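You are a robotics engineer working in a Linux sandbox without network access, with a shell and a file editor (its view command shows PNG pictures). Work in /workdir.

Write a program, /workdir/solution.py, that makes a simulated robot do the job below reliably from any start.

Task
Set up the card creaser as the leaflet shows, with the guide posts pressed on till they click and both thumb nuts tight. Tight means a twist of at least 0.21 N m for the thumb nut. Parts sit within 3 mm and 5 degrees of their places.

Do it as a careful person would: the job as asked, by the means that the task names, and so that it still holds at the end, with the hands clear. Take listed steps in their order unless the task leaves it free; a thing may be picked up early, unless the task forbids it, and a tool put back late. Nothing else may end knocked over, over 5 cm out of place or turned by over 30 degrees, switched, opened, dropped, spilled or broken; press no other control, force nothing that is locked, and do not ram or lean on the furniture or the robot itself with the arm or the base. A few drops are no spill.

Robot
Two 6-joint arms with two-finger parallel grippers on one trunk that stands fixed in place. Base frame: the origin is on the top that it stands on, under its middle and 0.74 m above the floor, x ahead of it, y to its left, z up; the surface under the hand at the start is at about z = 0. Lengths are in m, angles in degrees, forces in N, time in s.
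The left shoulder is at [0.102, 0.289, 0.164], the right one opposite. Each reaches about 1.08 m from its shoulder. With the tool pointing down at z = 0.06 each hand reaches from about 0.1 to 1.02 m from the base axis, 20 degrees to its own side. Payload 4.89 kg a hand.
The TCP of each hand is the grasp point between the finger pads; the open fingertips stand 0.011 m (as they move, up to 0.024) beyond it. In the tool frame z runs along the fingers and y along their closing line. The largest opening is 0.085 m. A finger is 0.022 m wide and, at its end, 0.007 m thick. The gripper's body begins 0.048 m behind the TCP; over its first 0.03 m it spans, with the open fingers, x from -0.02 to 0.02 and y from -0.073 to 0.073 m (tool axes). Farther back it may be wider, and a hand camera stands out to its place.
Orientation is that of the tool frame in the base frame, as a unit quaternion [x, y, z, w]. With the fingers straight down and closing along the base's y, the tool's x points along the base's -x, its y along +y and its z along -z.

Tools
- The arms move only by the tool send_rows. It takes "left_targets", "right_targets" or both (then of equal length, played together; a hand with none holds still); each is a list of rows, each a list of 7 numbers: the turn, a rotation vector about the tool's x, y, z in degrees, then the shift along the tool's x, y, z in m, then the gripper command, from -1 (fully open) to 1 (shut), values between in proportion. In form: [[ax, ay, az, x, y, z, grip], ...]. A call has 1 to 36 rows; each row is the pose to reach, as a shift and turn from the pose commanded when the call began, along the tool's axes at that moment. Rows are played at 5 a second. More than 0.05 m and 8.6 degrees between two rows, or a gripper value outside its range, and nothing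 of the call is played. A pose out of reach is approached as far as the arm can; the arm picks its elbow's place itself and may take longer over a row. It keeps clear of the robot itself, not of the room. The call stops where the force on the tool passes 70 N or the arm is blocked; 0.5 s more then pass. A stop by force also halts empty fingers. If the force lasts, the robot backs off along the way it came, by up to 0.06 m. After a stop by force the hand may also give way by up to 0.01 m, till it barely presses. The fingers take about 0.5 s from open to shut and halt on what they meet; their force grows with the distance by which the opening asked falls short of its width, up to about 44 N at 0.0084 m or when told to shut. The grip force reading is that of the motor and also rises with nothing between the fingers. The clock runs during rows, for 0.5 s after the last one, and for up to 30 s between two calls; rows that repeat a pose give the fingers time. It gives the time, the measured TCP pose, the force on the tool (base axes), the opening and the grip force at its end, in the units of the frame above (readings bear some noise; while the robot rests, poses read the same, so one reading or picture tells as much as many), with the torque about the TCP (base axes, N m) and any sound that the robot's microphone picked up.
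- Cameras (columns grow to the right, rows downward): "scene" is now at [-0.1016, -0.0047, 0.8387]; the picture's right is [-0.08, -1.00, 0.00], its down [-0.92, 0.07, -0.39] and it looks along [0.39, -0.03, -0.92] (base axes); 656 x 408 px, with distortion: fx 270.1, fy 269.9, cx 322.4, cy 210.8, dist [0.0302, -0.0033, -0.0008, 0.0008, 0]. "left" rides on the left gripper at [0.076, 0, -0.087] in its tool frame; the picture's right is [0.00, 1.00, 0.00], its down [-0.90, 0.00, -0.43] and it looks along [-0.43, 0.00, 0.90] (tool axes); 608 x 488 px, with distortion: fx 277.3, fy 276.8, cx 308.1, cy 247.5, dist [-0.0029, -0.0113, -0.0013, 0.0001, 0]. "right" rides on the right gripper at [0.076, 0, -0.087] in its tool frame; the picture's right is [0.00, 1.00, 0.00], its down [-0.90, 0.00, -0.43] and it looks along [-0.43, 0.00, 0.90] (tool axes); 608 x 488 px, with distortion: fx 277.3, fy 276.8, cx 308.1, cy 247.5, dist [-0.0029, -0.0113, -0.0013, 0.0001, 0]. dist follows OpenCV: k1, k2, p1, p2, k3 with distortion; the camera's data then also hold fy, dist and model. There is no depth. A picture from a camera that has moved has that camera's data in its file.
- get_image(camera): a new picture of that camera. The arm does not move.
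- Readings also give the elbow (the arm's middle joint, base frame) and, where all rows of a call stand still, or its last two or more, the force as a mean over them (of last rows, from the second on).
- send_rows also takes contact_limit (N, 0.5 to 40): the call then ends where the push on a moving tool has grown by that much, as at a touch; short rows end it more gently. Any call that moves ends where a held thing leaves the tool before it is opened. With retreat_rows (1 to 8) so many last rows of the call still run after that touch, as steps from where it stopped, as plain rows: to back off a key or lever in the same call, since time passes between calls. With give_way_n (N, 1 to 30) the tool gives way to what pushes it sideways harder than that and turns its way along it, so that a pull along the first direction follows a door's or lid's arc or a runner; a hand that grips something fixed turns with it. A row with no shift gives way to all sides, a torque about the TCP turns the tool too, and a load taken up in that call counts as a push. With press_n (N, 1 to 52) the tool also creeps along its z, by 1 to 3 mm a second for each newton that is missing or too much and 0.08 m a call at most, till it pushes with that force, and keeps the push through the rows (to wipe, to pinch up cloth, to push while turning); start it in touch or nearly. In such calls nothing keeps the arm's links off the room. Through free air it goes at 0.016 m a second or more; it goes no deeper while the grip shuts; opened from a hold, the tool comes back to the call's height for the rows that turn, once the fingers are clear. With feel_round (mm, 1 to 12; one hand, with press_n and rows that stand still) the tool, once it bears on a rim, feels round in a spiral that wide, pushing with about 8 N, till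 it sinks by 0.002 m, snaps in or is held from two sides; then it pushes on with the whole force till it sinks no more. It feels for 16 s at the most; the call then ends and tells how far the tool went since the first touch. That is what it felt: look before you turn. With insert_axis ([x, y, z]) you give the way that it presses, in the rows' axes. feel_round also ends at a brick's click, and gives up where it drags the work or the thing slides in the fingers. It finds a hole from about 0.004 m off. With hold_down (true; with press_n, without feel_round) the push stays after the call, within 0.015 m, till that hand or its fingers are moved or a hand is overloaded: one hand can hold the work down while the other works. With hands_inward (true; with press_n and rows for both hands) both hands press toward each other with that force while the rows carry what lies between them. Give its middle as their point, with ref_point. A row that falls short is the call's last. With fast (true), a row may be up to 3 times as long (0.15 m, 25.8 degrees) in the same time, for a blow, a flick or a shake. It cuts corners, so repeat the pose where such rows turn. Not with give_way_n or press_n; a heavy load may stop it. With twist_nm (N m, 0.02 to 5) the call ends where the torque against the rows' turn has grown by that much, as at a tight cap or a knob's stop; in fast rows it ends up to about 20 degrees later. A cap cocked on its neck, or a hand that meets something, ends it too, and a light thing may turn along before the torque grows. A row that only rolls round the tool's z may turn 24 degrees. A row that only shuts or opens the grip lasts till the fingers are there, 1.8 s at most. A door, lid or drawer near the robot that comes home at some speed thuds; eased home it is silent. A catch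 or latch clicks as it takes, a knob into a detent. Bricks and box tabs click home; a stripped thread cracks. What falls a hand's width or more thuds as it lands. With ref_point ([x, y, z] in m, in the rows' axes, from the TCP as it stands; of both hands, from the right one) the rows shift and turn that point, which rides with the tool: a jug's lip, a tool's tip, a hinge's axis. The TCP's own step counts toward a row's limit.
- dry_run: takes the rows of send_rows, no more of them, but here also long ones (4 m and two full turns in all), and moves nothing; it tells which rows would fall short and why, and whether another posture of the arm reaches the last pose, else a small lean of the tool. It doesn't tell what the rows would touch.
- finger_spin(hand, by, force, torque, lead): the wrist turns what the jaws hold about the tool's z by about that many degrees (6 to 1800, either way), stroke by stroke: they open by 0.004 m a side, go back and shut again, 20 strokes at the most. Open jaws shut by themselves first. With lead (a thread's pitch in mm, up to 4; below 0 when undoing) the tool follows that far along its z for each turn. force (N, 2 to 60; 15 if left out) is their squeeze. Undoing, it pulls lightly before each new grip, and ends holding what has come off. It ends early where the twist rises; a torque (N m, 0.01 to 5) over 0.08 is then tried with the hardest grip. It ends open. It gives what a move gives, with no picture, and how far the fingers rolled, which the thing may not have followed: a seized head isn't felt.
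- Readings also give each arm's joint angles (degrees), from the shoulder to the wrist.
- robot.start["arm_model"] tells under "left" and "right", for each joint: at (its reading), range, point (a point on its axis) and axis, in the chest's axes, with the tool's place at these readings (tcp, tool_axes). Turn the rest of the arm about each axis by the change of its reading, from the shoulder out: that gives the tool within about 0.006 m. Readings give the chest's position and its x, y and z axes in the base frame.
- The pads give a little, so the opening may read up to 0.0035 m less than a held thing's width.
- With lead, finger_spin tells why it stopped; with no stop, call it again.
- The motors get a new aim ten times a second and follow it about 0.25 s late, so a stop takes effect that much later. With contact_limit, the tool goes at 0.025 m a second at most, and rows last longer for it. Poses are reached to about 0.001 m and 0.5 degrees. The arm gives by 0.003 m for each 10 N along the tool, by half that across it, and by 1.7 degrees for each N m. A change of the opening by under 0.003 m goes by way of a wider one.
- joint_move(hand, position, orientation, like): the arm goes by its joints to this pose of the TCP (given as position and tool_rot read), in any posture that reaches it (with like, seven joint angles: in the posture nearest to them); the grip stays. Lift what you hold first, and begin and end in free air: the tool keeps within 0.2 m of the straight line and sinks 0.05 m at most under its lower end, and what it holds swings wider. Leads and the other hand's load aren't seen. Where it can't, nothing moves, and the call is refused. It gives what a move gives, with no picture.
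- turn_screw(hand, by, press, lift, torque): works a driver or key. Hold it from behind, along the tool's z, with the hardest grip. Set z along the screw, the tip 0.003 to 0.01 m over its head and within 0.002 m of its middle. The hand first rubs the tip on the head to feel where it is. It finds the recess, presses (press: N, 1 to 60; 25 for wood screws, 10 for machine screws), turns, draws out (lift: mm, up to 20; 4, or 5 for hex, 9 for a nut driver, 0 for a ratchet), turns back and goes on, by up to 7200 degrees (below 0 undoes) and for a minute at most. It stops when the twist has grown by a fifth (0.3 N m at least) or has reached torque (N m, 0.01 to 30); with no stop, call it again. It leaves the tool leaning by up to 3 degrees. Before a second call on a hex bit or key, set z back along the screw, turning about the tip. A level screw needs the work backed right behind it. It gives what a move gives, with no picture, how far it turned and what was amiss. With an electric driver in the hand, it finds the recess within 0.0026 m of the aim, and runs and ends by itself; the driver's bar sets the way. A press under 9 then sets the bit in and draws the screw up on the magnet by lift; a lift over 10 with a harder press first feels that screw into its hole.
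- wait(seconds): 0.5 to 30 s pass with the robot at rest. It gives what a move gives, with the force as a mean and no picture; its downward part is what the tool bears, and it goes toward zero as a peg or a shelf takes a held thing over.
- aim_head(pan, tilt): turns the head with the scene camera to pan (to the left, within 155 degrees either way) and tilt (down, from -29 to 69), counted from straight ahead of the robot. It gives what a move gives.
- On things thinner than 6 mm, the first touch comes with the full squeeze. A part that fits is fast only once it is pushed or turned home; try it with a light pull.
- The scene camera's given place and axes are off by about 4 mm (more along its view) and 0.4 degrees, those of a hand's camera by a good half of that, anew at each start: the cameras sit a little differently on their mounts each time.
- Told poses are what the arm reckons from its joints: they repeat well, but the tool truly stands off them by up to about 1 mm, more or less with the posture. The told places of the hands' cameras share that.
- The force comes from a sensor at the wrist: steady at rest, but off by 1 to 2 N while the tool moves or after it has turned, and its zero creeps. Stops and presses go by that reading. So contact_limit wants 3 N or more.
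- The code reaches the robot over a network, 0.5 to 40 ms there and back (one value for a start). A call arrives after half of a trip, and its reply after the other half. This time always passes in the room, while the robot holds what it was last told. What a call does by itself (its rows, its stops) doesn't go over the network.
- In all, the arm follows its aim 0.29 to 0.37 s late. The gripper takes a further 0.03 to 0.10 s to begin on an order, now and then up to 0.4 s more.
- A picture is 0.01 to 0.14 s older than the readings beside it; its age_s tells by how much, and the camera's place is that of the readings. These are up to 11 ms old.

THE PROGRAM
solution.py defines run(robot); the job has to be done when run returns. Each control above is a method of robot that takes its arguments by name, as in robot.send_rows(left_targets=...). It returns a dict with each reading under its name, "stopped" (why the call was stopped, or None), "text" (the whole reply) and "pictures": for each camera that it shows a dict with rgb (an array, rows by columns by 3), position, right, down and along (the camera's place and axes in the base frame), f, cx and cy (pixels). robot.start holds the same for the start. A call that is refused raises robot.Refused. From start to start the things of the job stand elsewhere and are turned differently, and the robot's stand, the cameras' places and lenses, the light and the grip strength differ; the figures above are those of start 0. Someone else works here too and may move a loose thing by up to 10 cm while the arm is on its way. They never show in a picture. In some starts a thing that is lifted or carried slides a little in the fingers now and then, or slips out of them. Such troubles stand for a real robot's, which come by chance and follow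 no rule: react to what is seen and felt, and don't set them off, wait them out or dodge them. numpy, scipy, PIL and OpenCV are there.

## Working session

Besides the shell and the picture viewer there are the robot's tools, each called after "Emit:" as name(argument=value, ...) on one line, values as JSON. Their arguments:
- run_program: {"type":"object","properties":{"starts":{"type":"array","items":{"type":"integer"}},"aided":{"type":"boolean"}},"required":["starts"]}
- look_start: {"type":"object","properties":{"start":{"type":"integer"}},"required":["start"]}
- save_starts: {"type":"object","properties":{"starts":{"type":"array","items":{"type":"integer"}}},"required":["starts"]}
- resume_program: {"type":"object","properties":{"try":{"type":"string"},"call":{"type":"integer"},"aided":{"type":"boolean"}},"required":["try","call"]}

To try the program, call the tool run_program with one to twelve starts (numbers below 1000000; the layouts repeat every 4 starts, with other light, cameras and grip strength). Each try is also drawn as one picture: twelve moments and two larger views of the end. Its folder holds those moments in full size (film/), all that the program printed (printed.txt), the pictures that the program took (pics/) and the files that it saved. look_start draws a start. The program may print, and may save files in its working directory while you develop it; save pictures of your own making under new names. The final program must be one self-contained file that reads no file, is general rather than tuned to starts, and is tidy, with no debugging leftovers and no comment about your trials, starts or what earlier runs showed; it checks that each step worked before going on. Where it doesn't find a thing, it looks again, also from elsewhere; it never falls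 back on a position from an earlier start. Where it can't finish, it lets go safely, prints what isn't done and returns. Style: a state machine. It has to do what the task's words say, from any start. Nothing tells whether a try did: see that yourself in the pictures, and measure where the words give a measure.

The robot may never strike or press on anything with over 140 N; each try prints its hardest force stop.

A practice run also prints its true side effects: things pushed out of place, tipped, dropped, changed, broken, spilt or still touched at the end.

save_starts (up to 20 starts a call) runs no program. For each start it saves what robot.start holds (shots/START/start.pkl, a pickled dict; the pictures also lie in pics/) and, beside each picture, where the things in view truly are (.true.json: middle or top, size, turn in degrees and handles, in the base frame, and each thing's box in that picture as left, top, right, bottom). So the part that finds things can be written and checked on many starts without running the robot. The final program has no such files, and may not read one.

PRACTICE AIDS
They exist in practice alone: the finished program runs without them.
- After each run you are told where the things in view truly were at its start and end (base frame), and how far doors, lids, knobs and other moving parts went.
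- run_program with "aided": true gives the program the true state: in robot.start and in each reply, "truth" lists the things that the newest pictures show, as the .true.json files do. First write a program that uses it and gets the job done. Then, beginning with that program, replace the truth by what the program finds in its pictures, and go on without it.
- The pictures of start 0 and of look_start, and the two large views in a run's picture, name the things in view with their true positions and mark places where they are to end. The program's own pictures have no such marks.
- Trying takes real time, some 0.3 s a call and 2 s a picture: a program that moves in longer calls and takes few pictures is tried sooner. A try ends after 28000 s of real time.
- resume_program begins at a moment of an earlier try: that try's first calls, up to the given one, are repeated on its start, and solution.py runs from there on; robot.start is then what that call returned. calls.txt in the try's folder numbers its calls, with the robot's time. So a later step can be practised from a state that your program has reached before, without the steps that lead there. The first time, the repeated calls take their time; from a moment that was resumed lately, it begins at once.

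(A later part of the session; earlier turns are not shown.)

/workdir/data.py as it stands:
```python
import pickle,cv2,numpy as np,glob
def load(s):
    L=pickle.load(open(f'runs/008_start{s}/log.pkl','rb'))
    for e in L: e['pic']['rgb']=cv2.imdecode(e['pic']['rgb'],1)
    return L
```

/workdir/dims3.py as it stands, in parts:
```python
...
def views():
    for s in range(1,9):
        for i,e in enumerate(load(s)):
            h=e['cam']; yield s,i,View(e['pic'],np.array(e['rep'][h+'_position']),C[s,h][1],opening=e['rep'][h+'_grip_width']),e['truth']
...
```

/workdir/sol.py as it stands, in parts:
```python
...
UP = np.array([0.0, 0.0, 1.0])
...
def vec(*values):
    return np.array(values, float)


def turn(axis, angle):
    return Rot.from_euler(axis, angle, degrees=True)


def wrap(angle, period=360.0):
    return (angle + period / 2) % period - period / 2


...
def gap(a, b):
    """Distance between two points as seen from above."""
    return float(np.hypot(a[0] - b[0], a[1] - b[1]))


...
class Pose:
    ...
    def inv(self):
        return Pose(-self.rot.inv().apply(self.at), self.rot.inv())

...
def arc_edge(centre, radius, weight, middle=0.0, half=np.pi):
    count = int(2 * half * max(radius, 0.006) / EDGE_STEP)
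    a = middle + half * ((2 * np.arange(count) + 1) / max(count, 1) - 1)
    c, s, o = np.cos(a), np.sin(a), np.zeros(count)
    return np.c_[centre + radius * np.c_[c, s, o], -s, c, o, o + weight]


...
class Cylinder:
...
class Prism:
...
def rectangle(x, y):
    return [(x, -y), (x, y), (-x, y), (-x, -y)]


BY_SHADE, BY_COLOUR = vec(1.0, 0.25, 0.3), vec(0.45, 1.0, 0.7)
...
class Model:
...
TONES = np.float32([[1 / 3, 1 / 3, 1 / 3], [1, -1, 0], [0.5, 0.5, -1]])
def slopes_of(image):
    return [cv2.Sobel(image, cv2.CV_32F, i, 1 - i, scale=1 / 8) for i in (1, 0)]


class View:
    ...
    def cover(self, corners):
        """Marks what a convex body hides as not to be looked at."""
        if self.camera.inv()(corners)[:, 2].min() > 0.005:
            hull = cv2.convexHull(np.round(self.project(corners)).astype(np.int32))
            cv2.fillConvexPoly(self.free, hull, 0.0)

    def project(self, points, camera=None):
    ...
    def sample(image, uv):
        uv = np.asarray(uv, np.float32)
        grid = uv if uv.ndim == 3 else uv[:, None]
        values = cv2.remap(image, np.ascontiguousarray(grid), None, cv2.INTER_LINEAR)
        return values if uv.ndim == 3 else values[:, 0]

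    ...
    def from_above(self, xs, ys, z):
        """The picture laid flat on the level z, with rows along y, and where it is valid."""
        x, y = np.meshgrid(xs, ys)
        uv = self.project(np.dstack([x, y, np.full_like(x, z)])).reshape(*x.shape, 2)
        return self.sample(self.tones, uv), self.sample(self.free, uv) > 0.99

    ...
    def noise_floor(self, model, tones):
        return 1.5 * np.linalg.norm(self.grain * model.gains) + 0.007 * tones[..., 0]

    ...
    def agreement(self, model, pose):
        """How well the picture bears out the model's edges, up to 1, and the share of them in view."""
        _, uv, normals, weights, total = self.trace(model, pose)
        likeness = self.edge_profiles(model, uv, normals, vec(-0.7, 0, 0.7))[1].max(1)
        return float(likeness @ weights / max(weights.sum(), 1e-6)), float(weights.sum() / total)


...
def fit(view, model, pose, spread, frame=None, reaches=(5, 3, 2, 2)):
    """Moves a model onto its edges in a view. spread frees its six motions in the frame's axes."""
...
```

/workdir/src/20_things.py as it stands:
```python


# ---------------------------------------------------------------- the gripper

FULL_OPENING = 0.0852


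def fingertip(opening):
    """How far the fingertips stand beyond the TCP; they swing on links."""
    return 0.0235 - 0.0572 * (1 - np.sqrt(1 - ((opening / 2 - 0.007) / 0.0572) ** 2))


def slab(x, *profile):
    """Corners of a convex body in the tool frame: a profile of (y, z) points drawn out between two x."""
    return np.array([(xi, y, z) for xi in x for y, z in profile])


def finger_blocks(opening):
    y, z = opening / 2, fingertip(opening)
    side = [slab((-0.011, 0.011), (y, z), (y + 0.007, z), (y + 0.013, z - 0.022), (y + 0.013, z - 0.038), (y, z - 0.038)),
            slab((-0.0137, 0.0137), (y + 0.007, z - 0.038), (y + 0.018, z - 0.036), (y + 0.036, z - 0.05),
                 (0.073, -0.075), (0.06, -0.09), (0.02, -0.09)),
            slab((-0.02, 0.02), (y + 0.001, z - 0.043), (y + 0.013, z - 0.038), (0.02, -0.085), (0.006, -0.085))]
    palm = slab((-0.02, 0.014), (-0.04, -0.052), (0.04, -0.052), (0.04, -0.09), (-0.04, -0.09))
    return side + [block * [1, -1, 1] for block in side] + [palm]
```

View /workdir/v/a.png

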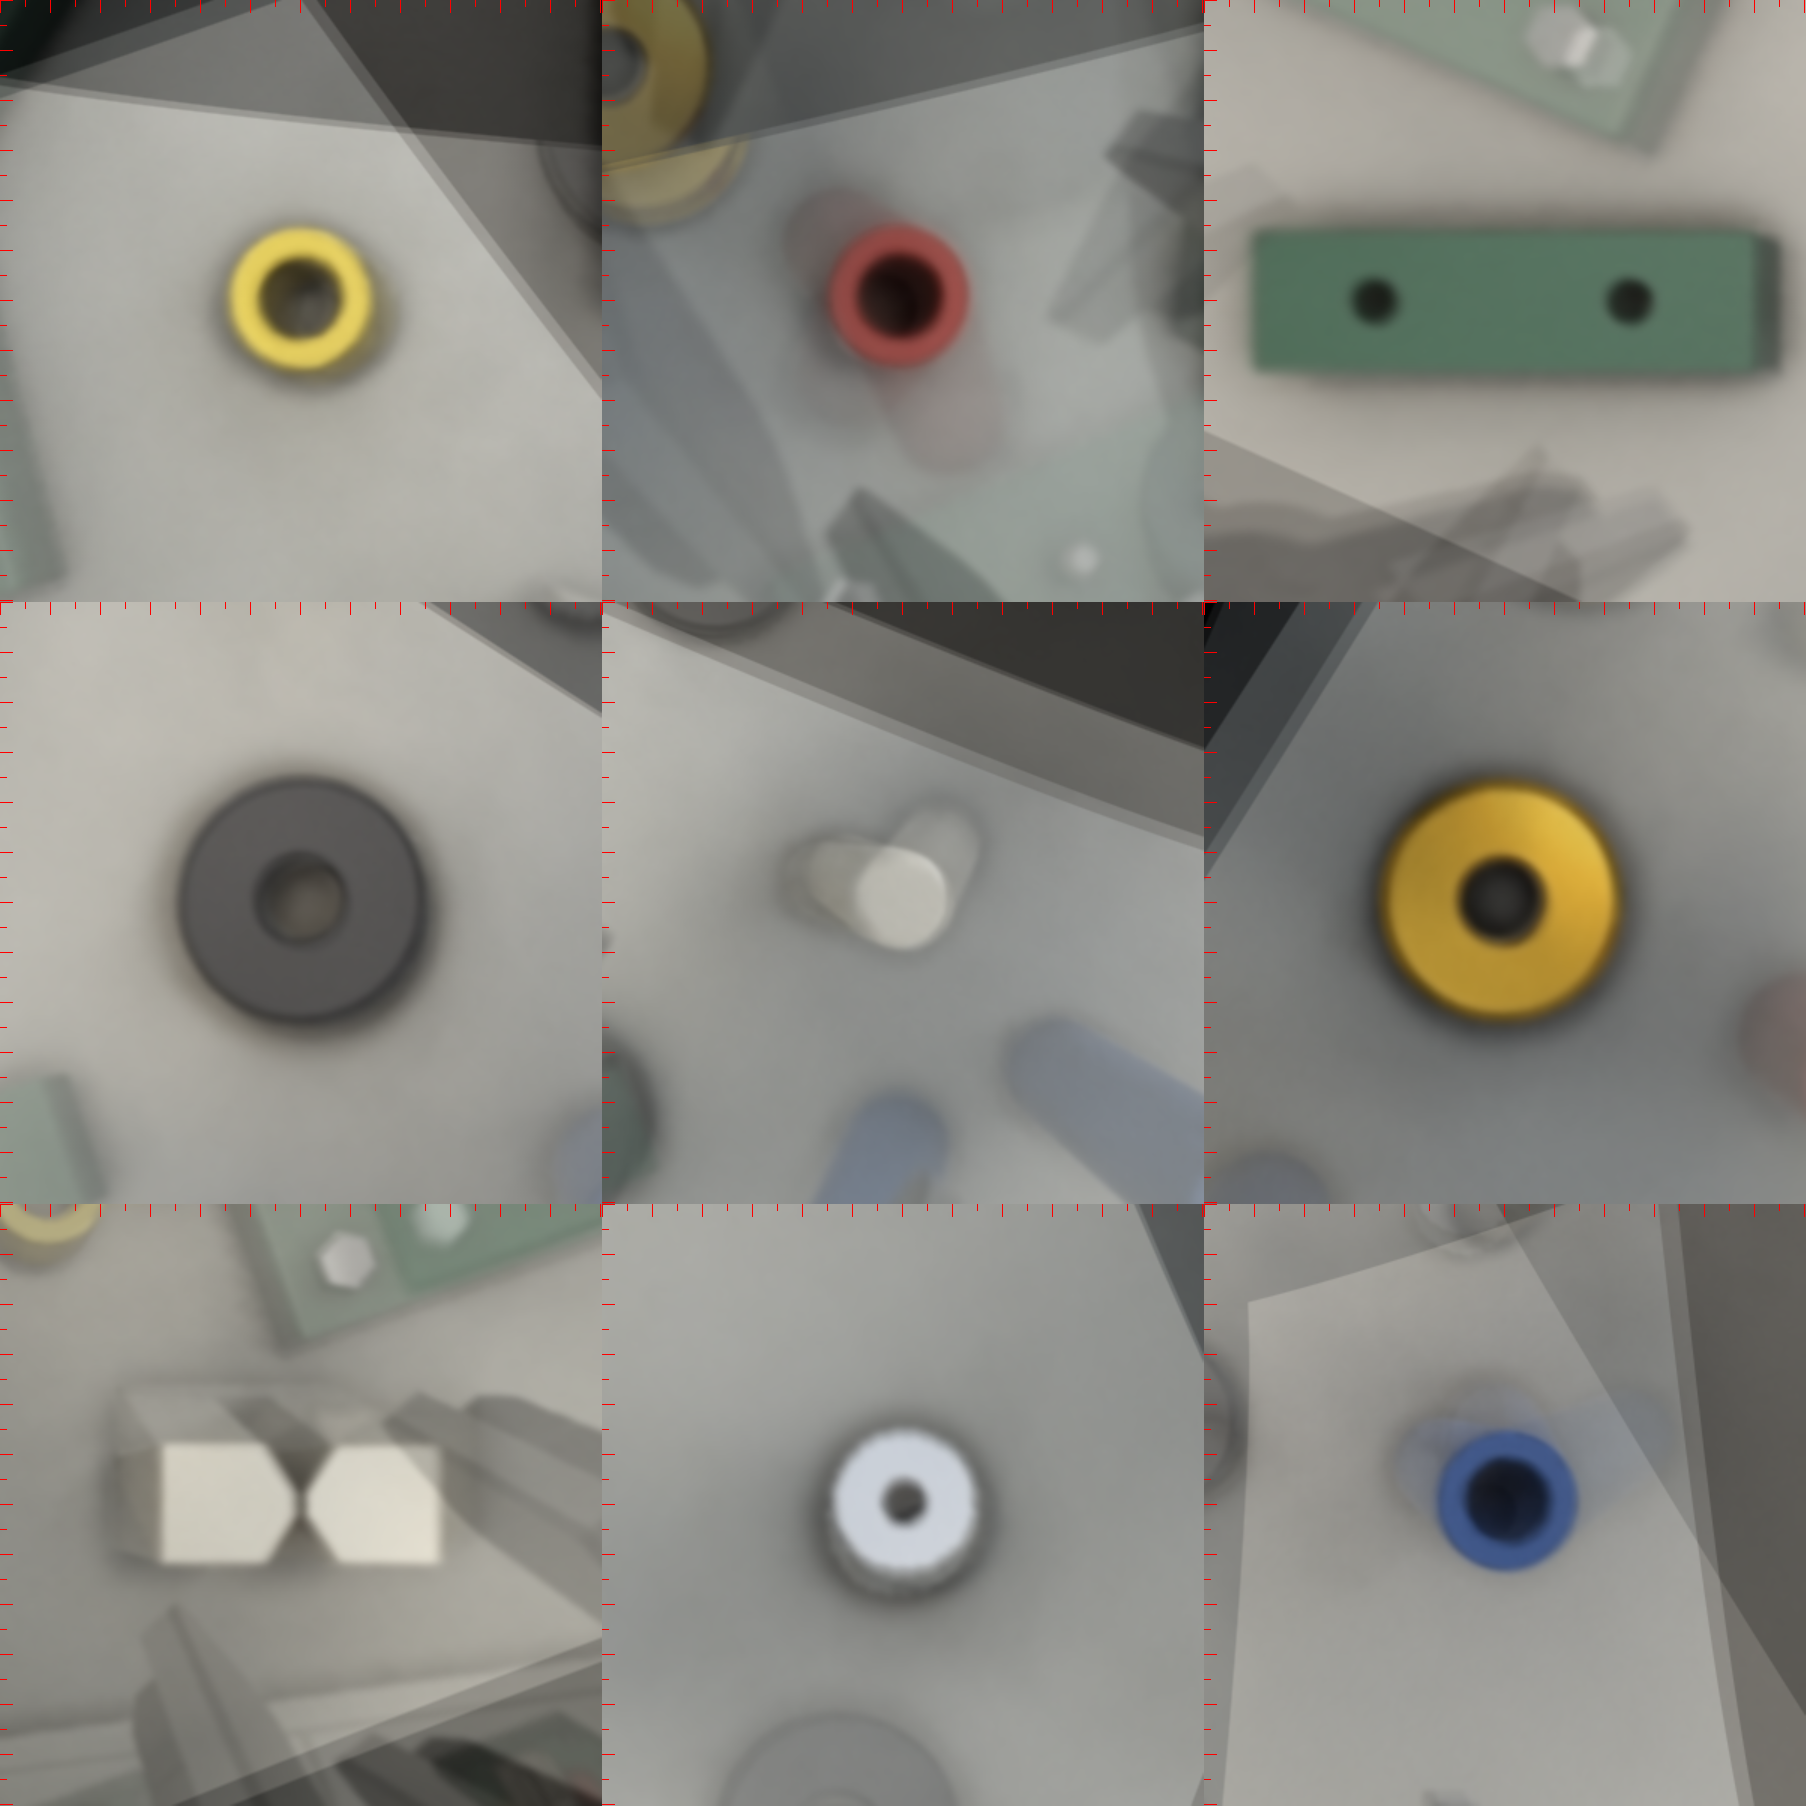

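```bash
cd /workdir && cat >> src/20_things.py <<'E'


# ---------------------------------------------------------------- the creaser and its parts
# The plate's frame has its origin on the table and y toward the amber dot.

PLATE_HALF, PLATE_TOP = 0.08, 0.014
SHAFT_Y, SHAFT_RADIUS, SHOULDER, STUD_TOP = 0.0255, 0.008, 0.165, 0.191
DOT_Y = 0.064
PLATE = Model([Prism(rectangle(PLATE_HALF, PLATE_HALF), 0, PLATE_TOP, ((0, DOT_Y, 0.007), (0, -DOT_Y, 0.007)), (0.5, 0, 0))]
              + [Cylinder(0.006, PLATE_TOP, 0.02, xy=xy, weights=(1, 0, 0)) for xy in rectangle(0.0659, 0.0659)], BY_COLOUR)
SHAFTS = Model([Cylinder(radius, low, high, xy=(0, y), weights=(1, 0.6, 0)) for y in (SHAFT_Y, -SHAFT_Y)
                for radius, low, high in ((SHAFT_RADIUS, 0.11, 0.1643), (0.004, 0.175, 0.1895))], BY_COLOUR)


@dataclass(eq=False)
class Kind:
    """A kind of part. It stands on z = 0 of its own frame, with its length along x."""
    name: str
    model: Model
    size: tuple
    grip: float                         # height of the fingertips over its underside
    hue: tuple                          # bounds on red-green and yellow-blue, each over brightness
    shade: tuple = (0.0, 9.0)           # bounds on its brightness over the table's
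    bore: float = 0.0

    @property
    def round(self):
        return self.size[0] == self.size[1]

    @property
    def height(self):
        return self.size[2]

    @property
    def middle(self):
        return UP * self.height / 2

    def skin(self):
        """Points just inside the material, to read its colour at."""
        if self.round:
            ring = arc_edge(np.zeros(3), (self.size[0] / 2 + self.bore) / 2, 1)[:, :2]
        else:
            ring = np.array(list(product((-0.42, -0.3, 0.3, 0.42), (-0.25, 0.25)))) * self.size[:2]
        return np.array([(*xy, z * self.height) for xy in ring for z in (0.05, 0.95)])

    def corners(self):
        """Points whose hull holds the part."""
        ring = arc_edge(np.zeros(3), self.size[0] / 2, 1)[:, :2] if self.round else rectangle(*np.divide(self.size[:2], 2))
        return np.array([(*xy, z) for xy in ring for z in (0, self.height)])


def spacer(name, height, grip, hue):
    model = Model([Cylinder(0.014, 0, height, (0.0085, 0.0085))], BY_COLOUR)
    return Kind(name, model, (0.028, 0.028, height), grip, hue, bore=0.0085)


NEUTRAL = ((-0.12, 0.12), (-0.3, 0.3))
YELLOWISH = ((-0.1, 0.7), (0.4, 2.0))
GREEN = ((-0.9, -0.17), (-0.35, 0.35))
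GUIDE_JAW = [(0.028, -0.012), (0.028, 0.012), (0.007, 0.012), (0.001, 0.002), (0.001, -0.002), (0.007, -0.012)]

RED = spacer("red spacer", 0.037, 0.024, ((0.45, 3.0), (0.0, 1.5)))
BLUE = spacer("blue spacer", 0.068, 0.048, ((-0.9, -0.1), (-2.0, -0.35)))
YELLOW = spacer("yellow spacer", 0.018, 0.002, YELLOWISH)
RIDGED = Kind("ridged wheel", Model([Cylinder(0.023, 0, 0.014, (0.009, 0.009), weights=(1, 0, 0)),
                                     Cylinder(0.025, 0.0065, 0.0075, weights=(0, 0, 0.3))], BY_COLOUR),
              (0.05, 0.05, 0.014), 0.002, YELLOWISH, bore=0.009)
GROOVED = Kind("grooved wheel", Model([Cylinder(0.0247, 0, 0.014, (0.0092, 0.0092))], BY_SHADE),
               (0.05, 0.05, 0.014), 0.002, NEUTRAL, (0.0, 0.85), bore=0.009)
POST = Kind("guide post", Model([Cylinder(0.0098, 0, 0.047, weights=(1, 1, 0.5))], BY_SHADE),
            (0.02, 0.02, 0.048), 0.022, NEUTRAL, (0.9, 9.0))
NUT = Kind("thumb nut", Model([Cylinder(0.0145, 0.005, 0.017, (0, 0.0045))], BY_SHADE),
           (0.03, 0.03, 0.017), 0.004, NEUTRAL, (0.5, 9.0), bore=0.0045)
GUIDE = Kind("card guide", Model([Prism([(s * x, s * y) for x, y in GUIDE_JAW], 0, 0.045, weights=(1, 0.3, 0.2))
                                  for s in (1, -1)], BY_SHADE), (0.056, 0.024, 0.045), 0.019, NEUTRAL, (0.9, 9.0))
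BAR = Kind("bridge bar", Model([Prism(rectangle(0.05, 0.014), 0, 0.012, ((SHAFT_Y, 0, 0.0046), (-SHAFT_Y, 0, 0.0046)))],
                               BY_COLOUR), (0.1, 0.028, 0.012), 0.0015, GREEN)
KINDS = (POST, GUIDE, RED, RIDGED, GROOVED, BLUE, YELLOW, BAR, NUT)
E
cat > src/40_find.py <<'E'


# ---------------------------------------------------------------- finding things

GRID = 0.0015


@dataclass(eq=False)
class Sighting:
    kind: Kind
    pose: Pose
    score: float

    @property
    def centre(self):
        return self.pose(self.kind.middle)


def likely_poses(view, model, rest, yaws, area, count):
    """Where in the area the model, lying as rest says and turned by one of the yaws, best suits the edges."""
    edges = model.edges(rest.inv()(UP * 50))
    points, tangents = rest(edges[:, :3]), rest.rot.apply(edges[:, 3:6])
    level = float(np.median(points[:, 2]))
    reach = int(np.abs(points[:, :2]).max() * 1.42 / GRID) + 3
    xs, ys = (np.arange(low - reach * GRID, high + reach * GRID, GRID) for low, high in area)
    flat, valid = view.from_above(xs, ys, level)
    dx, dy = (slope * np.float32(model.gains) for slope in slopes_of(flat))
    valid = cv2.erode(valid.astype(np.float32), np.ones((3, 3)))
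    norm = valid / ((dx * dx + dy * dy).sum(2) + (0.7 * view.noise_floor(model, flat)) ** 2)
    lie = [np.float32(part.sum(2) * norm) for part in (dy * dy - dx * dx, -2 * dx * dy)]
    best, best_yaw = np.full(valid.shape, -1.0), np.zeros(valid.shape)
    for yaw in yaws:
        where = np.round(turn("z", yaw).apply(points)[:, 1::-1] / GRID).astype(int) + reach
        twice = 2 * (np.arctan2(tangents[:, 1], tangents[:, 0]) + np.radians(yaw))
        total = 0
        for image, wave in zip(lie, (np.cos(twice), np.sin(twice))):
            kernel = np.zeros((2 * reach + 1,) * 2, np.float32)
            np.add.at(kernel, tuple(where.T), wave * edges[:, 6] / edges[:, 6].sum())
            total = total + cv2.filter2D(image, -1, cv2.GaussianBlur(kernel, (0, 0), 0.6))
        best_yaw[total > best] = yaw
        best = np.maximum(best, total)
    best[:reach] = best[-reach:] = best[:, :reach] = best[:, -reach:] = -1
    peaks = np.argwhere((best == maximum_filter(best, 9)) & (best > 0.22))
    peaks = sorted(map(tuple, peaks), key=lambda peak: -best[peak])[:count]
    return [Pose(vec(xs[j], ys[i], 0), turn("z", best_yaw[i, j])) * rest for i, j in peaks]


def colour_of(view, points):
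    uv = view.project(points)
    uv = uv[view.sample(view.free, uv) > 0.99]
    return np.median(view.sample(view.image, uv), axis=0) + 1 if len(uv) else np.ones(3)


def table_colour(view, centre, radius):
    return colour_of(view, np.vstack([arc_edge(vec(*centre[:2], 0), radius + r, 1)[:, :3] for r in (0.012, 0.03, 0.05)]))


def tone(colour, white):
    """Brightness over that of white, and red-green and yellow-blue over brightness."""
    shade, red, yellow = TONES @ (colour / white)
    return shade, red / shade, yellow / shade


def within(values, bounds):
    return all(low <= value <= high for value, (low, high) in zip(values, bounds))


def tone_of(view, kind, pose):
    skin = pose(kind.skin())
    white = table_colour(view, pose(kind.middle), max(kind.size) / 2)
    return tone(colour_of(view, skin[skin[:, 2] >= skin[:, 2].mean()]), white)


def square(centre, half):
    return [(c - half, c + half) for c in centre[:2]]
E
cat src/[0-9]*.py > sol.py; cat > det1.py <<'E'
from dims3 import *
import time
rows=[];t0=time.time()
for s,i,v,T in views():
    v.cover(np.array([(.245+a,.05+b,z) for a,b in rectangle(.08,.08) for z in (0,.014)]))
    for y in (.0245,.0755): v.cover(np.array([(.245+a,y+b,z) for a,b in rectangle(.009,.009) for z in (0,.192)]))
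    for k in KINDS:
        tr=[t for t in T if t['name']==k.name]; hit=set()
        for p in likely_poses(v,k.model,Pose(np.zeros(3)),[0] if k.round else range(0,180,6),[(0.0,.52),(-.42,.48)],12):
            p=fit(v,k.model,p,[.003,.003,0,0,0,0 if k.round else .1],reaches=(3,2,2))
            sc,vis=v.agreement(k.model,p); tn=tone_of(v,k,p)
            d=[gap(p.at,t['centre']) for t in tr]; j=int(np.argmin(d)) if d else -1
            ok=j>=0 and d[j]<.008
            if ok: hit.add(j)
            rows.append((k.name,s,i,ok,sc,vis,*tn,p.at,(p.at[:2]-tr[j]['centre'][:2]) if ok else None,wrap(p.yaw-tr[j]['yaw'],180) if ok else 0,np.linalg.norm(v.camera.at-p.at)))
        for j,t in enumerate(tr):
            if j not in hit:
                p=Pose(vec(*t['centre'][:2],0),turn('z',t['yaw'])); sc,vis=v.agreement(k.model,p)
                if vis>.85: print('miss',k.name,s,i,t['centre'],'%.2f'%sc,'%.2f'%np.linalg.norm(v.camera.at-p.at))
print(time.time()-t0); pickle.dump(rows,open('det.pkl','wb'))
E
cat > det2.py <<'E'
import pickle,numpy as np
from sol import *
np.set_printoptions(precision=2,suppress=True,linewidth=170)
R=pickle.load(open('det.pkl','rb'))
for k in KINDS:
    T=[r for r in R if r[0]==k.name and r[3] and r[5]>.7]; F=[r for r in R if r[0]==k.name and not r[3] and r[5]>.7 and within(r[6:9],(k.shade,*k.hue))]
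    A=np.array([r[4:9] for r in T]); E=np.array([r[10] for r in T if r[12]<.35])*1000
    print(k.name,len(T),'score',np.percentile(A[:,0],[0,5,20,50]),'shade',np.percentile(A[:,2],[0,3,97,100]),'rg',np.percentile(A[:,3],[0,100]),'yb',np.percentile(A[:,4],[0,100]),'err',E.std(0),abs(E).max(),'' if k.round else np.std([r[11] for r in T]))
    F.sort(key=lambda r:-r[4]); print('    false',[(r[1],r[2],round(r[4],2),round(float(r[6]),2),tuple(np.round(r[9][:2],2).tolist())) for r in F[:6]])
E
time python3 det1.py | tail -n 40; python3 det2.py
```

```text
miss guide post 2 10 [0.294, -0.236, 0.024] 0.80 0.44
miss thumb nut 3 3 [0.171, 0.345, 0.009] 0.44 0.47
miss card guide 4 6 [0.44, 0.125, 0.023] 0.53 0.36
miss card guide 5 13 [0.416, 0.189, 0.023] 0.74 0.22
miss thumb nut 6 3 [0.103, 0.274, 0.009] 0.58 0.45
miss guide post 6 10 [0.294, -0.236, 0.024] 0.72 0.43
miss guide post 7 5 [0.35, -0.218, 0.024] 0.71 0.24
miss thumb nut 7 8 [0.171, 0.345, 0.009] 0.56 0.44
250.04092526435852
guide post 89 score [0.29 0.5  0.63 0.72] shade [0.95 1.16 1.45 1.47] rg [-0.06  0.04] yb [-0.02  0.07] err [0.76 0.91] 2.6548655886011185 
    false [(6, 9, 0.55, 1.11, (0.05, -0.04)), (6, 11, 0.48, 2.32, (0.05, -0.04)), (2, 11, 0.42, 2.59, (0.05, -0.04)), (3, 7, 0.42, 1.34, (0.36, 0.15)), (3, 11, 0.42, 1.02, (0.16, 0.09)), (2, 0, 0.41, 0.93, (0.06, -0.03))]
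card guide 54 score [0.63 0.67 0.72 0.74] shade [1.17 1.29 1.44 1.47] rg [-0.06  0.03] yb [-0.01  0.05] err [0.45 0.6 ] 1.2875626510630567 0.26507149504416966
    false [(8, 6, 0.38, 1.19, (0.43, 0.1)), (2, 1, 0.36, 1.1, (0.39, 0.13)), (4, 6, 0.34, 1.36, (0.44, 0.13)), (7, 12, 0.33, 1.07, (0.34, 0.18)), (4, 8, 0.33, 1.05, (0.43, 0.14)), (8, 10, 0.29, 0.98, (0.21, 0.23))]
red spacer 120 score [0.91 0.93 0.95 0.96] shade [0.54 0.58 0.7  0.73] rg [0.59 0.9 ] yb [0.32 0.51] err [0.54 0.81] 2.1781867581496113 
    false [(8, 0, 0.46, 0.5, (0.31, 0.2)), (3, 3, 0.42, 0.37, (0.14, -0.04)), (8, 9, 0.41, 0.5, (0.31, 0.2)), (7, 10, 0.4, 0.35, (0.14, -0.04)), (2, 10, 0.38, 0.37, (0.11, 0.08)), (1, 3, 0.37, 0.39, (0.11, -0.02))]
ridged wheel 110 score [0.57 0.68 0.82 0.89] shade [0.35 0.4  1.04 1.12] rg [0.2 0.4] yb [0.77 1.03] err [0.58 0.83] 1.8014005561072244 
    false [(8, 2, 0.7, 0.48, (0.12, 0.23)), (7, 9, 0.61, 0.88, (0.28, -0.1)), (7, 0, 0.6, 0.82, (0.28, -0.1)), (7, 12, 0.54, 0.4, (0.09, 0.19)), (3, 12, 0.52, 0.58, (0.1, 0.19)), (6, 5, 0.48, 0.74, (0.24, -0.1))]
grooved wheel 100 score [0.56 0.85 0.88 0.91] shade [0.28 0.33 0.51 0.54] rg [-0.03  0.02] yb [-0.11 -0.  ] err [0.56 0.77] 1.5752888844906 
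    false [(3, 9, 0.65, 0.36, (0.27, -0.17)), (6, 1, 0.64, 0.75, (0.32, 0.19)), (4, 0, 0.64, 0.31, (0.22, -0.19)), (4, 9, 0.63, 0.3, (0.22, -0.19)), (3, 0, 0.63, 0.81, (0.28, -0.1)), (8, 0, 0.63, 0.32, (0.22, -0.19))]
blue spacer 66 score [0.84 0.86 0.89 0.91] shade [0.42 0.43 0.66 0.66] rg [-0.29 -0.21] yb [-0.75 -0.59] err [0.57 0.66] 1.202538272717879 
    false [(5, 3, 0.25, 0.46, (0.37, 0.29)), (4, 12, 0.2, 0.55, (0.32, 0.32)), (2, 1, 0.19, 0.53, (0.33, 0.25)), (4, 10, 0.17, 0.51, (0.33, 0.27)), (4, 13, 0.1, 0.56, (0.34, 0.3)), (3, 6, 0.09, 0.44, (0.38, -0.25))]
yellow spacer 155 score [0.66 0.92 0.94 0.95] shade [0.62 0.93 1.07 1.14] rg [0.02 0.14] yb [0.43 0.74] err [0.61 1.46] 6.288571525738973 
    false [(6, 2, 0.75, 0.57, (0.26, 0.29)), (5, 3, 0.7, 0.76, (0.11, 0.16)), (5, 7, 0.69, 0.59, (0.27, 0.27)), (3, 7, 0.68, 0.58, (0.2, 0.27)), (3, 2, 0.68, 0.57, (0.2, 0.27)), (4, 7, 0.67, 0.63, (0.28, 0.27))]
bridge bar 61 score [0.89 0.89 0.93 0.94] shade [0.48 0.52 0.61 0.62] rg [-0.38 -0.25] yb [-0.05  0.01] err [0.48 1.01] 2.457979284527154 0.3206152943934541
    false [(5, 5, 0.68, 0.51, (0.36, -0.03)), (2, 5, 0.68, 0.53, (0.4, -0.05)), (3, 5, 0.67, 0.53, (0.42, -0.04)), (7, 5, 0.65, 0.51, (0.42, -0.04)), (1, 5, 0.63, 0.52, (0.36, -0.03)), (1, 5, 0.6, 0.53, (0.38, 0.01))]
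thumb nut 101 score [0.5  0.61 0.7  0.79] shade [0.38 0.47 1.46 1.54] rg [-0.09  0.04] yb [-0.2   0.06] err [0.63 0.82] 1.8658014254714639 
    false [(2, 11, 0.54, 1.22, (0.2, 0.23)), (2, 0, 0.54, 1.36, (0.42, 0.13)), (2, 7, 0.53, 1.36, (0.43, 0.12)), (6, 5, 0.53, 1.09, (0.29, -0.24)), (8, 1, 0.53, 1.39, (0.47, 0.12)), (5, 1, 0.53, 0.66, (0.26, -0.19))]
real	4m10.675s
user	5m40.686s
sys	0m6.927s
```

```bash
cd /workdir && tail -n 42 runs/005_start0/solution.py | cut -c1-230; cut -c1-330 runs/005_start0/printed.txt | head -n 44; grep -A1 '^feel' runs/006_start0/printed.txt | cut -c1-420 | head -n 8; for s in 0 1 2 3; do python3 -c "
import json;T=json.load(open('shots/$s/pics/000_scene.true.json'))['things'];print([t for t in T if t['name']=='leaflet'])"; done
```

```text
    a.go([*xy,ztip+tip(w)+0.01],tool_rot(yaw))
    a.go([*xy,ztip+tip(w)],tool_rot(yaw))
    a.go(g=1,hold=2,tag='close')
    a.go([*xy,up],tag='lift'); a.r.get_image(camera=a.n)
def run(robot):
    R=Arm(robot,'right'); L=Arm(robot,'left')
    L.go([0.55,0.45,0.38])
    # post
    pick(R,(0.343,-0.232),0.02,0.022,90,0)
    yaw=90-10.7; t=PL+[0.056,-0.0106,0]; off=0.022+tip(0.02)
    R.turn_to(t+[0,0,0.26],90,yaw); R.go(t+[0,0,0.04+off],tool_rot(yaw)); R.go(t+[0,0,0.03+off],tool_rot(yaw),tag='over'); robot.get_image(camera='right')
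    print('seat tcp z',0.012+off)
    R.go(t+[0,0,0.005+off],step=0.002,contact_limit=4,tag='touch')
    for i in range(14):
        rep=R.go(R.p+[0,0,-0.001],sync=False,hold=2,tag='push %.4f'%R.p[2])
        if abs(rep['right_ft_force'][2])>38: break
    robot.get_image(camera='right')
    R.go(np.array(R.rep['right_position']),tag='relax')
    R.go(g=gcmd(0.028),hold=2,tag='open'); R.go(t+[0,0,0.26]); robot.get_image(camera='right')
    # second post, 1.5 mm off
    pick(R,(0.199,0.246),0.02,0.022,90,yaw)
    yaw=90+10.7; t=PL+[0.056+0.0015,0.0106,0]
    R.turn_to(t+[0,0,0.26],90,yaw); R.go(t+[0,0,0.04+off],tool_rot(yaw)); R.go(t+[0,0,0.03+off],tool_rot(yaw),tag='over'); robot.get_image(camera='right')
    R.go(t+[0,0,0.005+off],step=0.002,contact_limit=4,tag='touch')
    R.go(hold=3,press_n=25,feel_round=3,tag='feel')
    R.go(hold=8,press_n=35,tag='press')
    R.go(g=gcmd(0.028),hold=2,tag='open'); R.go(t+[0,0,0.26]); robot.get_image(camera='right')
    # guide
    pick(R,(0.44,0.124),0.024,0.019,75,yaw)
    yaw=90; t=PL+[-0.056,0,0]; off=0.019+tip(0.024)
    R.turn_to(t+[0,0,0.26],75,yaw); R.go(t+[0,0,0.04+off],tool_rot(yaw)); R.go(t+[0,0,0.03+off],tool_rot(yaw),tag='over'); robot.get_image(camera='right')
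    print('seat tcp z',0.012+off)
    R.go(t+[0,0,0.005+off],step=0.002,contact_limit=4,tag='touch')
    R.go(hold=6,press_n=12,tag='press')
    R.go(g=gcmd(0.032),hold=2,tag='open'); R.go(t+[0,0,0.26]); robot.get_image(camera='right')
    # red
    pick(R,(0.313,0.21),0.028,0.022,90,yaw)
    t=PL+[0,0.0254,0]; off=0.022+tip(0.028)
    R.go(t+[0,0,0.26],tool_rot(90));R.go(t+[0,0,0.195+off],tool_rot(90),tag='over'); robot.get_image(camera='right')
    R.go(t+[0,0,0.13],step=0.004,contact_limit=4,tag='touch'); robot.get_image(camera='right')
    R.go(R.p+[0,0,0.003])
    R.go(g=gcmd(0.04),hold=3,tag='open'); R.go(t+[0,0,0.26],tag='up'); robot.get_image(camera='right')
close 10.7 [0.3426, -0.2312, 0.0452] F [-0.74, 2.74, 0.01] T [-0.3, -0.19, 0.0] w 0.0199 43.5 []
lift 12.5 [0.3438, -0.2327, 0.2603] F [-0.3, 3.1, -1.0] T [-0.36, -0.14, 0.0] w 0.0199 44.0 []
over 17.4 [0.3029, 0.0401, 0.0761] F [-0.2, 3.1, 0.4] T [-0.38, -0.14, 0.0] w 0.0199 44.1 []
seat tcp z 0.05742127449558526
touch 19.2 [0.3031, 0.0396, 0.0675] F [-0.4, -0.2, -0.6] T [0.07, 0.01, 0.01] w 0.0199 43.8 ["stopped in row 6 (right hand): the force on the tool changed by as much as was asked; the commanded pose now lies on the row's line, as far along as the tool got"]
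push 0.0675 20.5 [0.3029, 0.0397, 0.0673] F [-0.93, -0.69, 1.64] T [0.09, 0.02, 0.0] w 0.0199 43.5 []
push 0.0665 21.7 [0.3024, 0.0399, 0.0669] F [-1.68, -0.74, 3.82] T [0.06, 0.03, 0.0] w 0.0199 43.7 []
push 0.0655 23.0 [0.3023, 0.04, 0.0667] F [-4.15, -0.72, 4.95] T [0.08, 0.04, -0.01] w 0.0199 43.2 []
push 0.0645 24.2 [0.3022, 0.04, 0.0665] F [-5.15, -1.02, 7.79] T [-0.04, 0.1, -0.01] w 0.0199 43.8 []
push 0.0635 25.4 [0.302, 0.04, 0.0622] F [-3.03, 0.22, 0.17] T [0.1, 0.11, 0.0] w 0.0199 43.8 []
push 0.0625 26.7 [0.302, 0.0399, 0.0617] F [-2.82, 0.44, 0.11] T [0.11, 0.09, 0.0] w 0.0199 43.7 []
push 0.0615 27.9 [0.3022, 0.0398, 0.0601] F [-3.14, 0.5, -0.06] T [0.11, 0.02, 0.0] w 0.0199 43.8 []
push 0.0605 29.1 [0.3022, 0.0398, 0.0601] F [-3.29, 0.41, 0.46] T [0.1, -0.02, 0.0] w 0.0199 43.9 []
push 0.0595 30.4 [0.3014, 0.0398, 0.0591] F [-4.41, 0.62, 2.17] T [0.09, -0.1, 0.03] w 0.0199 43.3 ['heard: snap']
push 0.0585 31.6 [0.3014, 0.0398, 0.0591] F [-4.35, -0.14, 3.34] T [0.07, -0.04, -0.02] w 0.0199 44.3 []
push 0.0575 32.8 [0.3014, 0.0398, 0.0591] F [-4.78, -0.89, 6.01] T [0.05, -0.01, 0.0] w 0.0199 43.6 []
push 0.0565 34.1 [0.3014, 0.0398, 0.0591] F [-5.36, -1.49, 8.6] T [0.06, -0.04, 0.0] w 0.0199 43.5 []
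push 0.0555 35.3 [0.3014, 0.0398, 0.0591] F [-6.05, -2.02, 11.13] T [0.04, -0.05, 0.01] w 0.0199 43.8 []
push 0.0545 36.5 [0.3014, 0.0398, 0.0591] F [-6.47, -2.64, 13.93] T [0.02, -0.01, -0.01] w 0.0199 44.3 []
relax 37.6 [0.3013, 0.0398, 0.0591] F [-1.1, 0.0, -0.2] T [0.03, -0.09, 0.0] w 0.0199 43.6 []
open 39.0 [0.3013, 0.0398, 0.0591] F [-0.81, -0.24, -0.71] T [0.03, -0.06, 0.01] w 0.0283 0.1 []
close 47.9 [0.2091, 0.2265, 0.2302] F [-0.83, 0.09, -1.08] T [0.0, -0.11, 0.01] w 0.0 32.8 []
lift 48.8 [0.2084, 0.2285, 0.2343] F [-0.4, -0.2, -1.1] T [0.04, -0.07, -0.01] w 0.0 32.7 []
over 53.1 [0.3043, 0.061, 0.0753] F [-0.3, 0.3, -0.9] T [-0.02, -0.05, 0.0] w 0.0 32.5 []
touch 56.6 [0.304, 0.061, 0.0501] F [-0.5, 0.4, 0.2] T [-0.06, -0.08, 0.0] w 0.0 32.4 []
feel 64.4 [0.3104, 0.0663, 0.0423] F [-0.92, -1.17, 8.31] T [-0.05, -0.03, 0.0] w 0.0 32.6 ['the right tool went since the first touch: [0.0066, 0.0052, -0.0058]', 'stopped in row 4 (right hand): it sank and bears again, or is held from two sides; the commanded pose is now the measured one']
press 66.8 [0.3105, 0.0664, 0.0422] F [-5.04, -6.41, 30.41] T [-0.25, 0.32, -0.01] w 0.0 33.1 []
open 69.5 [0.3113, 0.066, 0.0426] F [3.45, 1.06, -0.59] T [-0.1, -0.07, 0.04] w 0.0288 0.0 []
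close 79.3 [0.44, 0.1238, 0.0429] F [-0.37, -0.47, 0.14] T [0.01, 0.0, 0.02] w 0.024 44.2 []
lift 81.2 [0.44, 0.1245, 0.2604] F [-0.2, 0.0, -1.3] T [-0.01, -0.01, -0.02] w 0.024 43.9 []
over 85.7 [0.1901, 0.0497, 0.0724] F [-0.5, -0.5, -0.1] T [0.06, -0.07, 0.01] w 0.024 44.1 []
seat tcp z 0.0542810494813846
touch 87.5 [0.19, 0.05, 0.0651] F [-0.7, 0.4, -2.4] T [0.0, 0.11, -0.03] w 0.024 43.9 ["stopped in row 6 (right hand): the force on the tool changed by as much as was asked; the commanded pose now lies on the row's line, as far along as the tool got"]
press 89.5 [0.19, 0.0499, 0.0569] F [-4.79, -1.42, 8.61] T [-0.17, 0.08, -0.06] w 0.024 43.6 []
open 91.4 [0.1899, 0.0498, 0.0569] F [-0.07, 0.44, -0.12] T [-0.05, 0.02, 0.01] w 0.0319 0.0 []
close 101.7 [0.3134, 0.2098, 0.0456] F [-0.11, 0.25, 0.07] T [-0.06, -0.01, 0.0] w 0.0276 43.8 []
lift 103.5 [0.3122, 0.2096, 0.2606] F [0.3, 0.1, -0.8] T [-0.01, 0.04, -0.02] w 0.0276 44.3 []
over 106.2 [0.2473, 0.0757, 0.2409] F [0.0, 0.2, -0.4] T [-0.04, 0.01, 0.0] w 0.0276 44.8 []
touch 108.8 [0.2469, 0.0757, 0.2107] F [-0.3, -1.3, 1.0] T [-0.04, 0.11, 0.0] w 0.0276 43.6 ["stopped in row 10 (right hand): the force on the tool changed by as much as was asked; the commanded pose now lies on the row's line, as far along as the tool got"]
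open 111.5 [0.2466, 0.0756, 0.2137] F [-0.21, 0.15, -0.58] T [-0.02, -0.04, -0.01] w 0.0403 0.2 ['heard: thud']
up 112.7 [0.2468, 0.0757, 0.2603] F [0.6, -0.4, -0.9] T [0.06, 0.07, -0.02] w 0.0403 0.1 []
feel 52.1 [0.2449, 0.025, 0.1428] F [-0.83, -0.42, 5.89] T [-0.07, -0.05, -0.01] w 0.0492 43.5 ['the right tool went since the first touch: [-0.0004, 0.0, 0.0]', 'stopped in row 4 (right hand): it sank and bears again, or is held from two sides; the commanded pose is now the measured one']
touch2 53.2 [0.2449, 0.025, 0.1428] F [0.3, -0.4, 0.2] T [0.01, 0.03, 0.0] w 0.0492 43.8 []
--
feel 87.8 [0.2454, 0.0241, 0.1552] F [0.29, -1.87, 0.04] T [-0.12, 0.03, 0.02] w 0.0276 43.4 []
touch2 89.4 [0.2456, 0.024, 0.1431] F [-0.1, -4.5, 1.6] T [-0.09, 0.07, 0.01] w 0.0276 43.6 []
--
feel 137.3 [0.2453, 0.0239, 0.1733] F [-0.15, -2.02, 5.39] T [-0.07, -0.08, 0.01] w 0.0281 43.9 ['the right tool went since the first touch: [0.0001, -0.0009, 0.0001]', 'stopped in row 4 (right hand): it sank and bears again, or is held from two sides; the commanded pose is now the measured one']
touch2 138.3 [0.2454, 0.024, 0.1733] F [-0.2, -0.6, 0.6] T [0.09, -0.03, 0.0] w 0.0281 43.3 ["stopped in row 2 (right hand): the force on the tool changed by as much as was asked; the commanded pose now lies on the row's line, as far along as the tool got"]
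[{'name': 'leaflet', 'centre': [0.646, -0.035, 0.133], 'size': [0.42, 0.193, 0.265], 'yaw': -93.0, 'tilt': 0, 'foot_top_z': [0.0, 0.265], 'box': [248, 45, 383, 141]}]
[{'name': 'leaflet', 'centre': [0.599, 0.123, 0.133], 'size': [0.42, 0.193, 0.265], 'yaw': -77.0, 'tilt': 0, 'foot_top_z': [0.0, 0.265], 'box': [175, 9, 343, 146]}]
[{'name': 'leaflet', 'centre': [0.636, 0.163, 0.133], 'size': [0.42, 0.193, 0.265], 'yaw': -93.0, 'tilt': 0, 'foot_top_z': [0.0, 0.265], 'box': [194, 41, 330, 139]}]
[]
```

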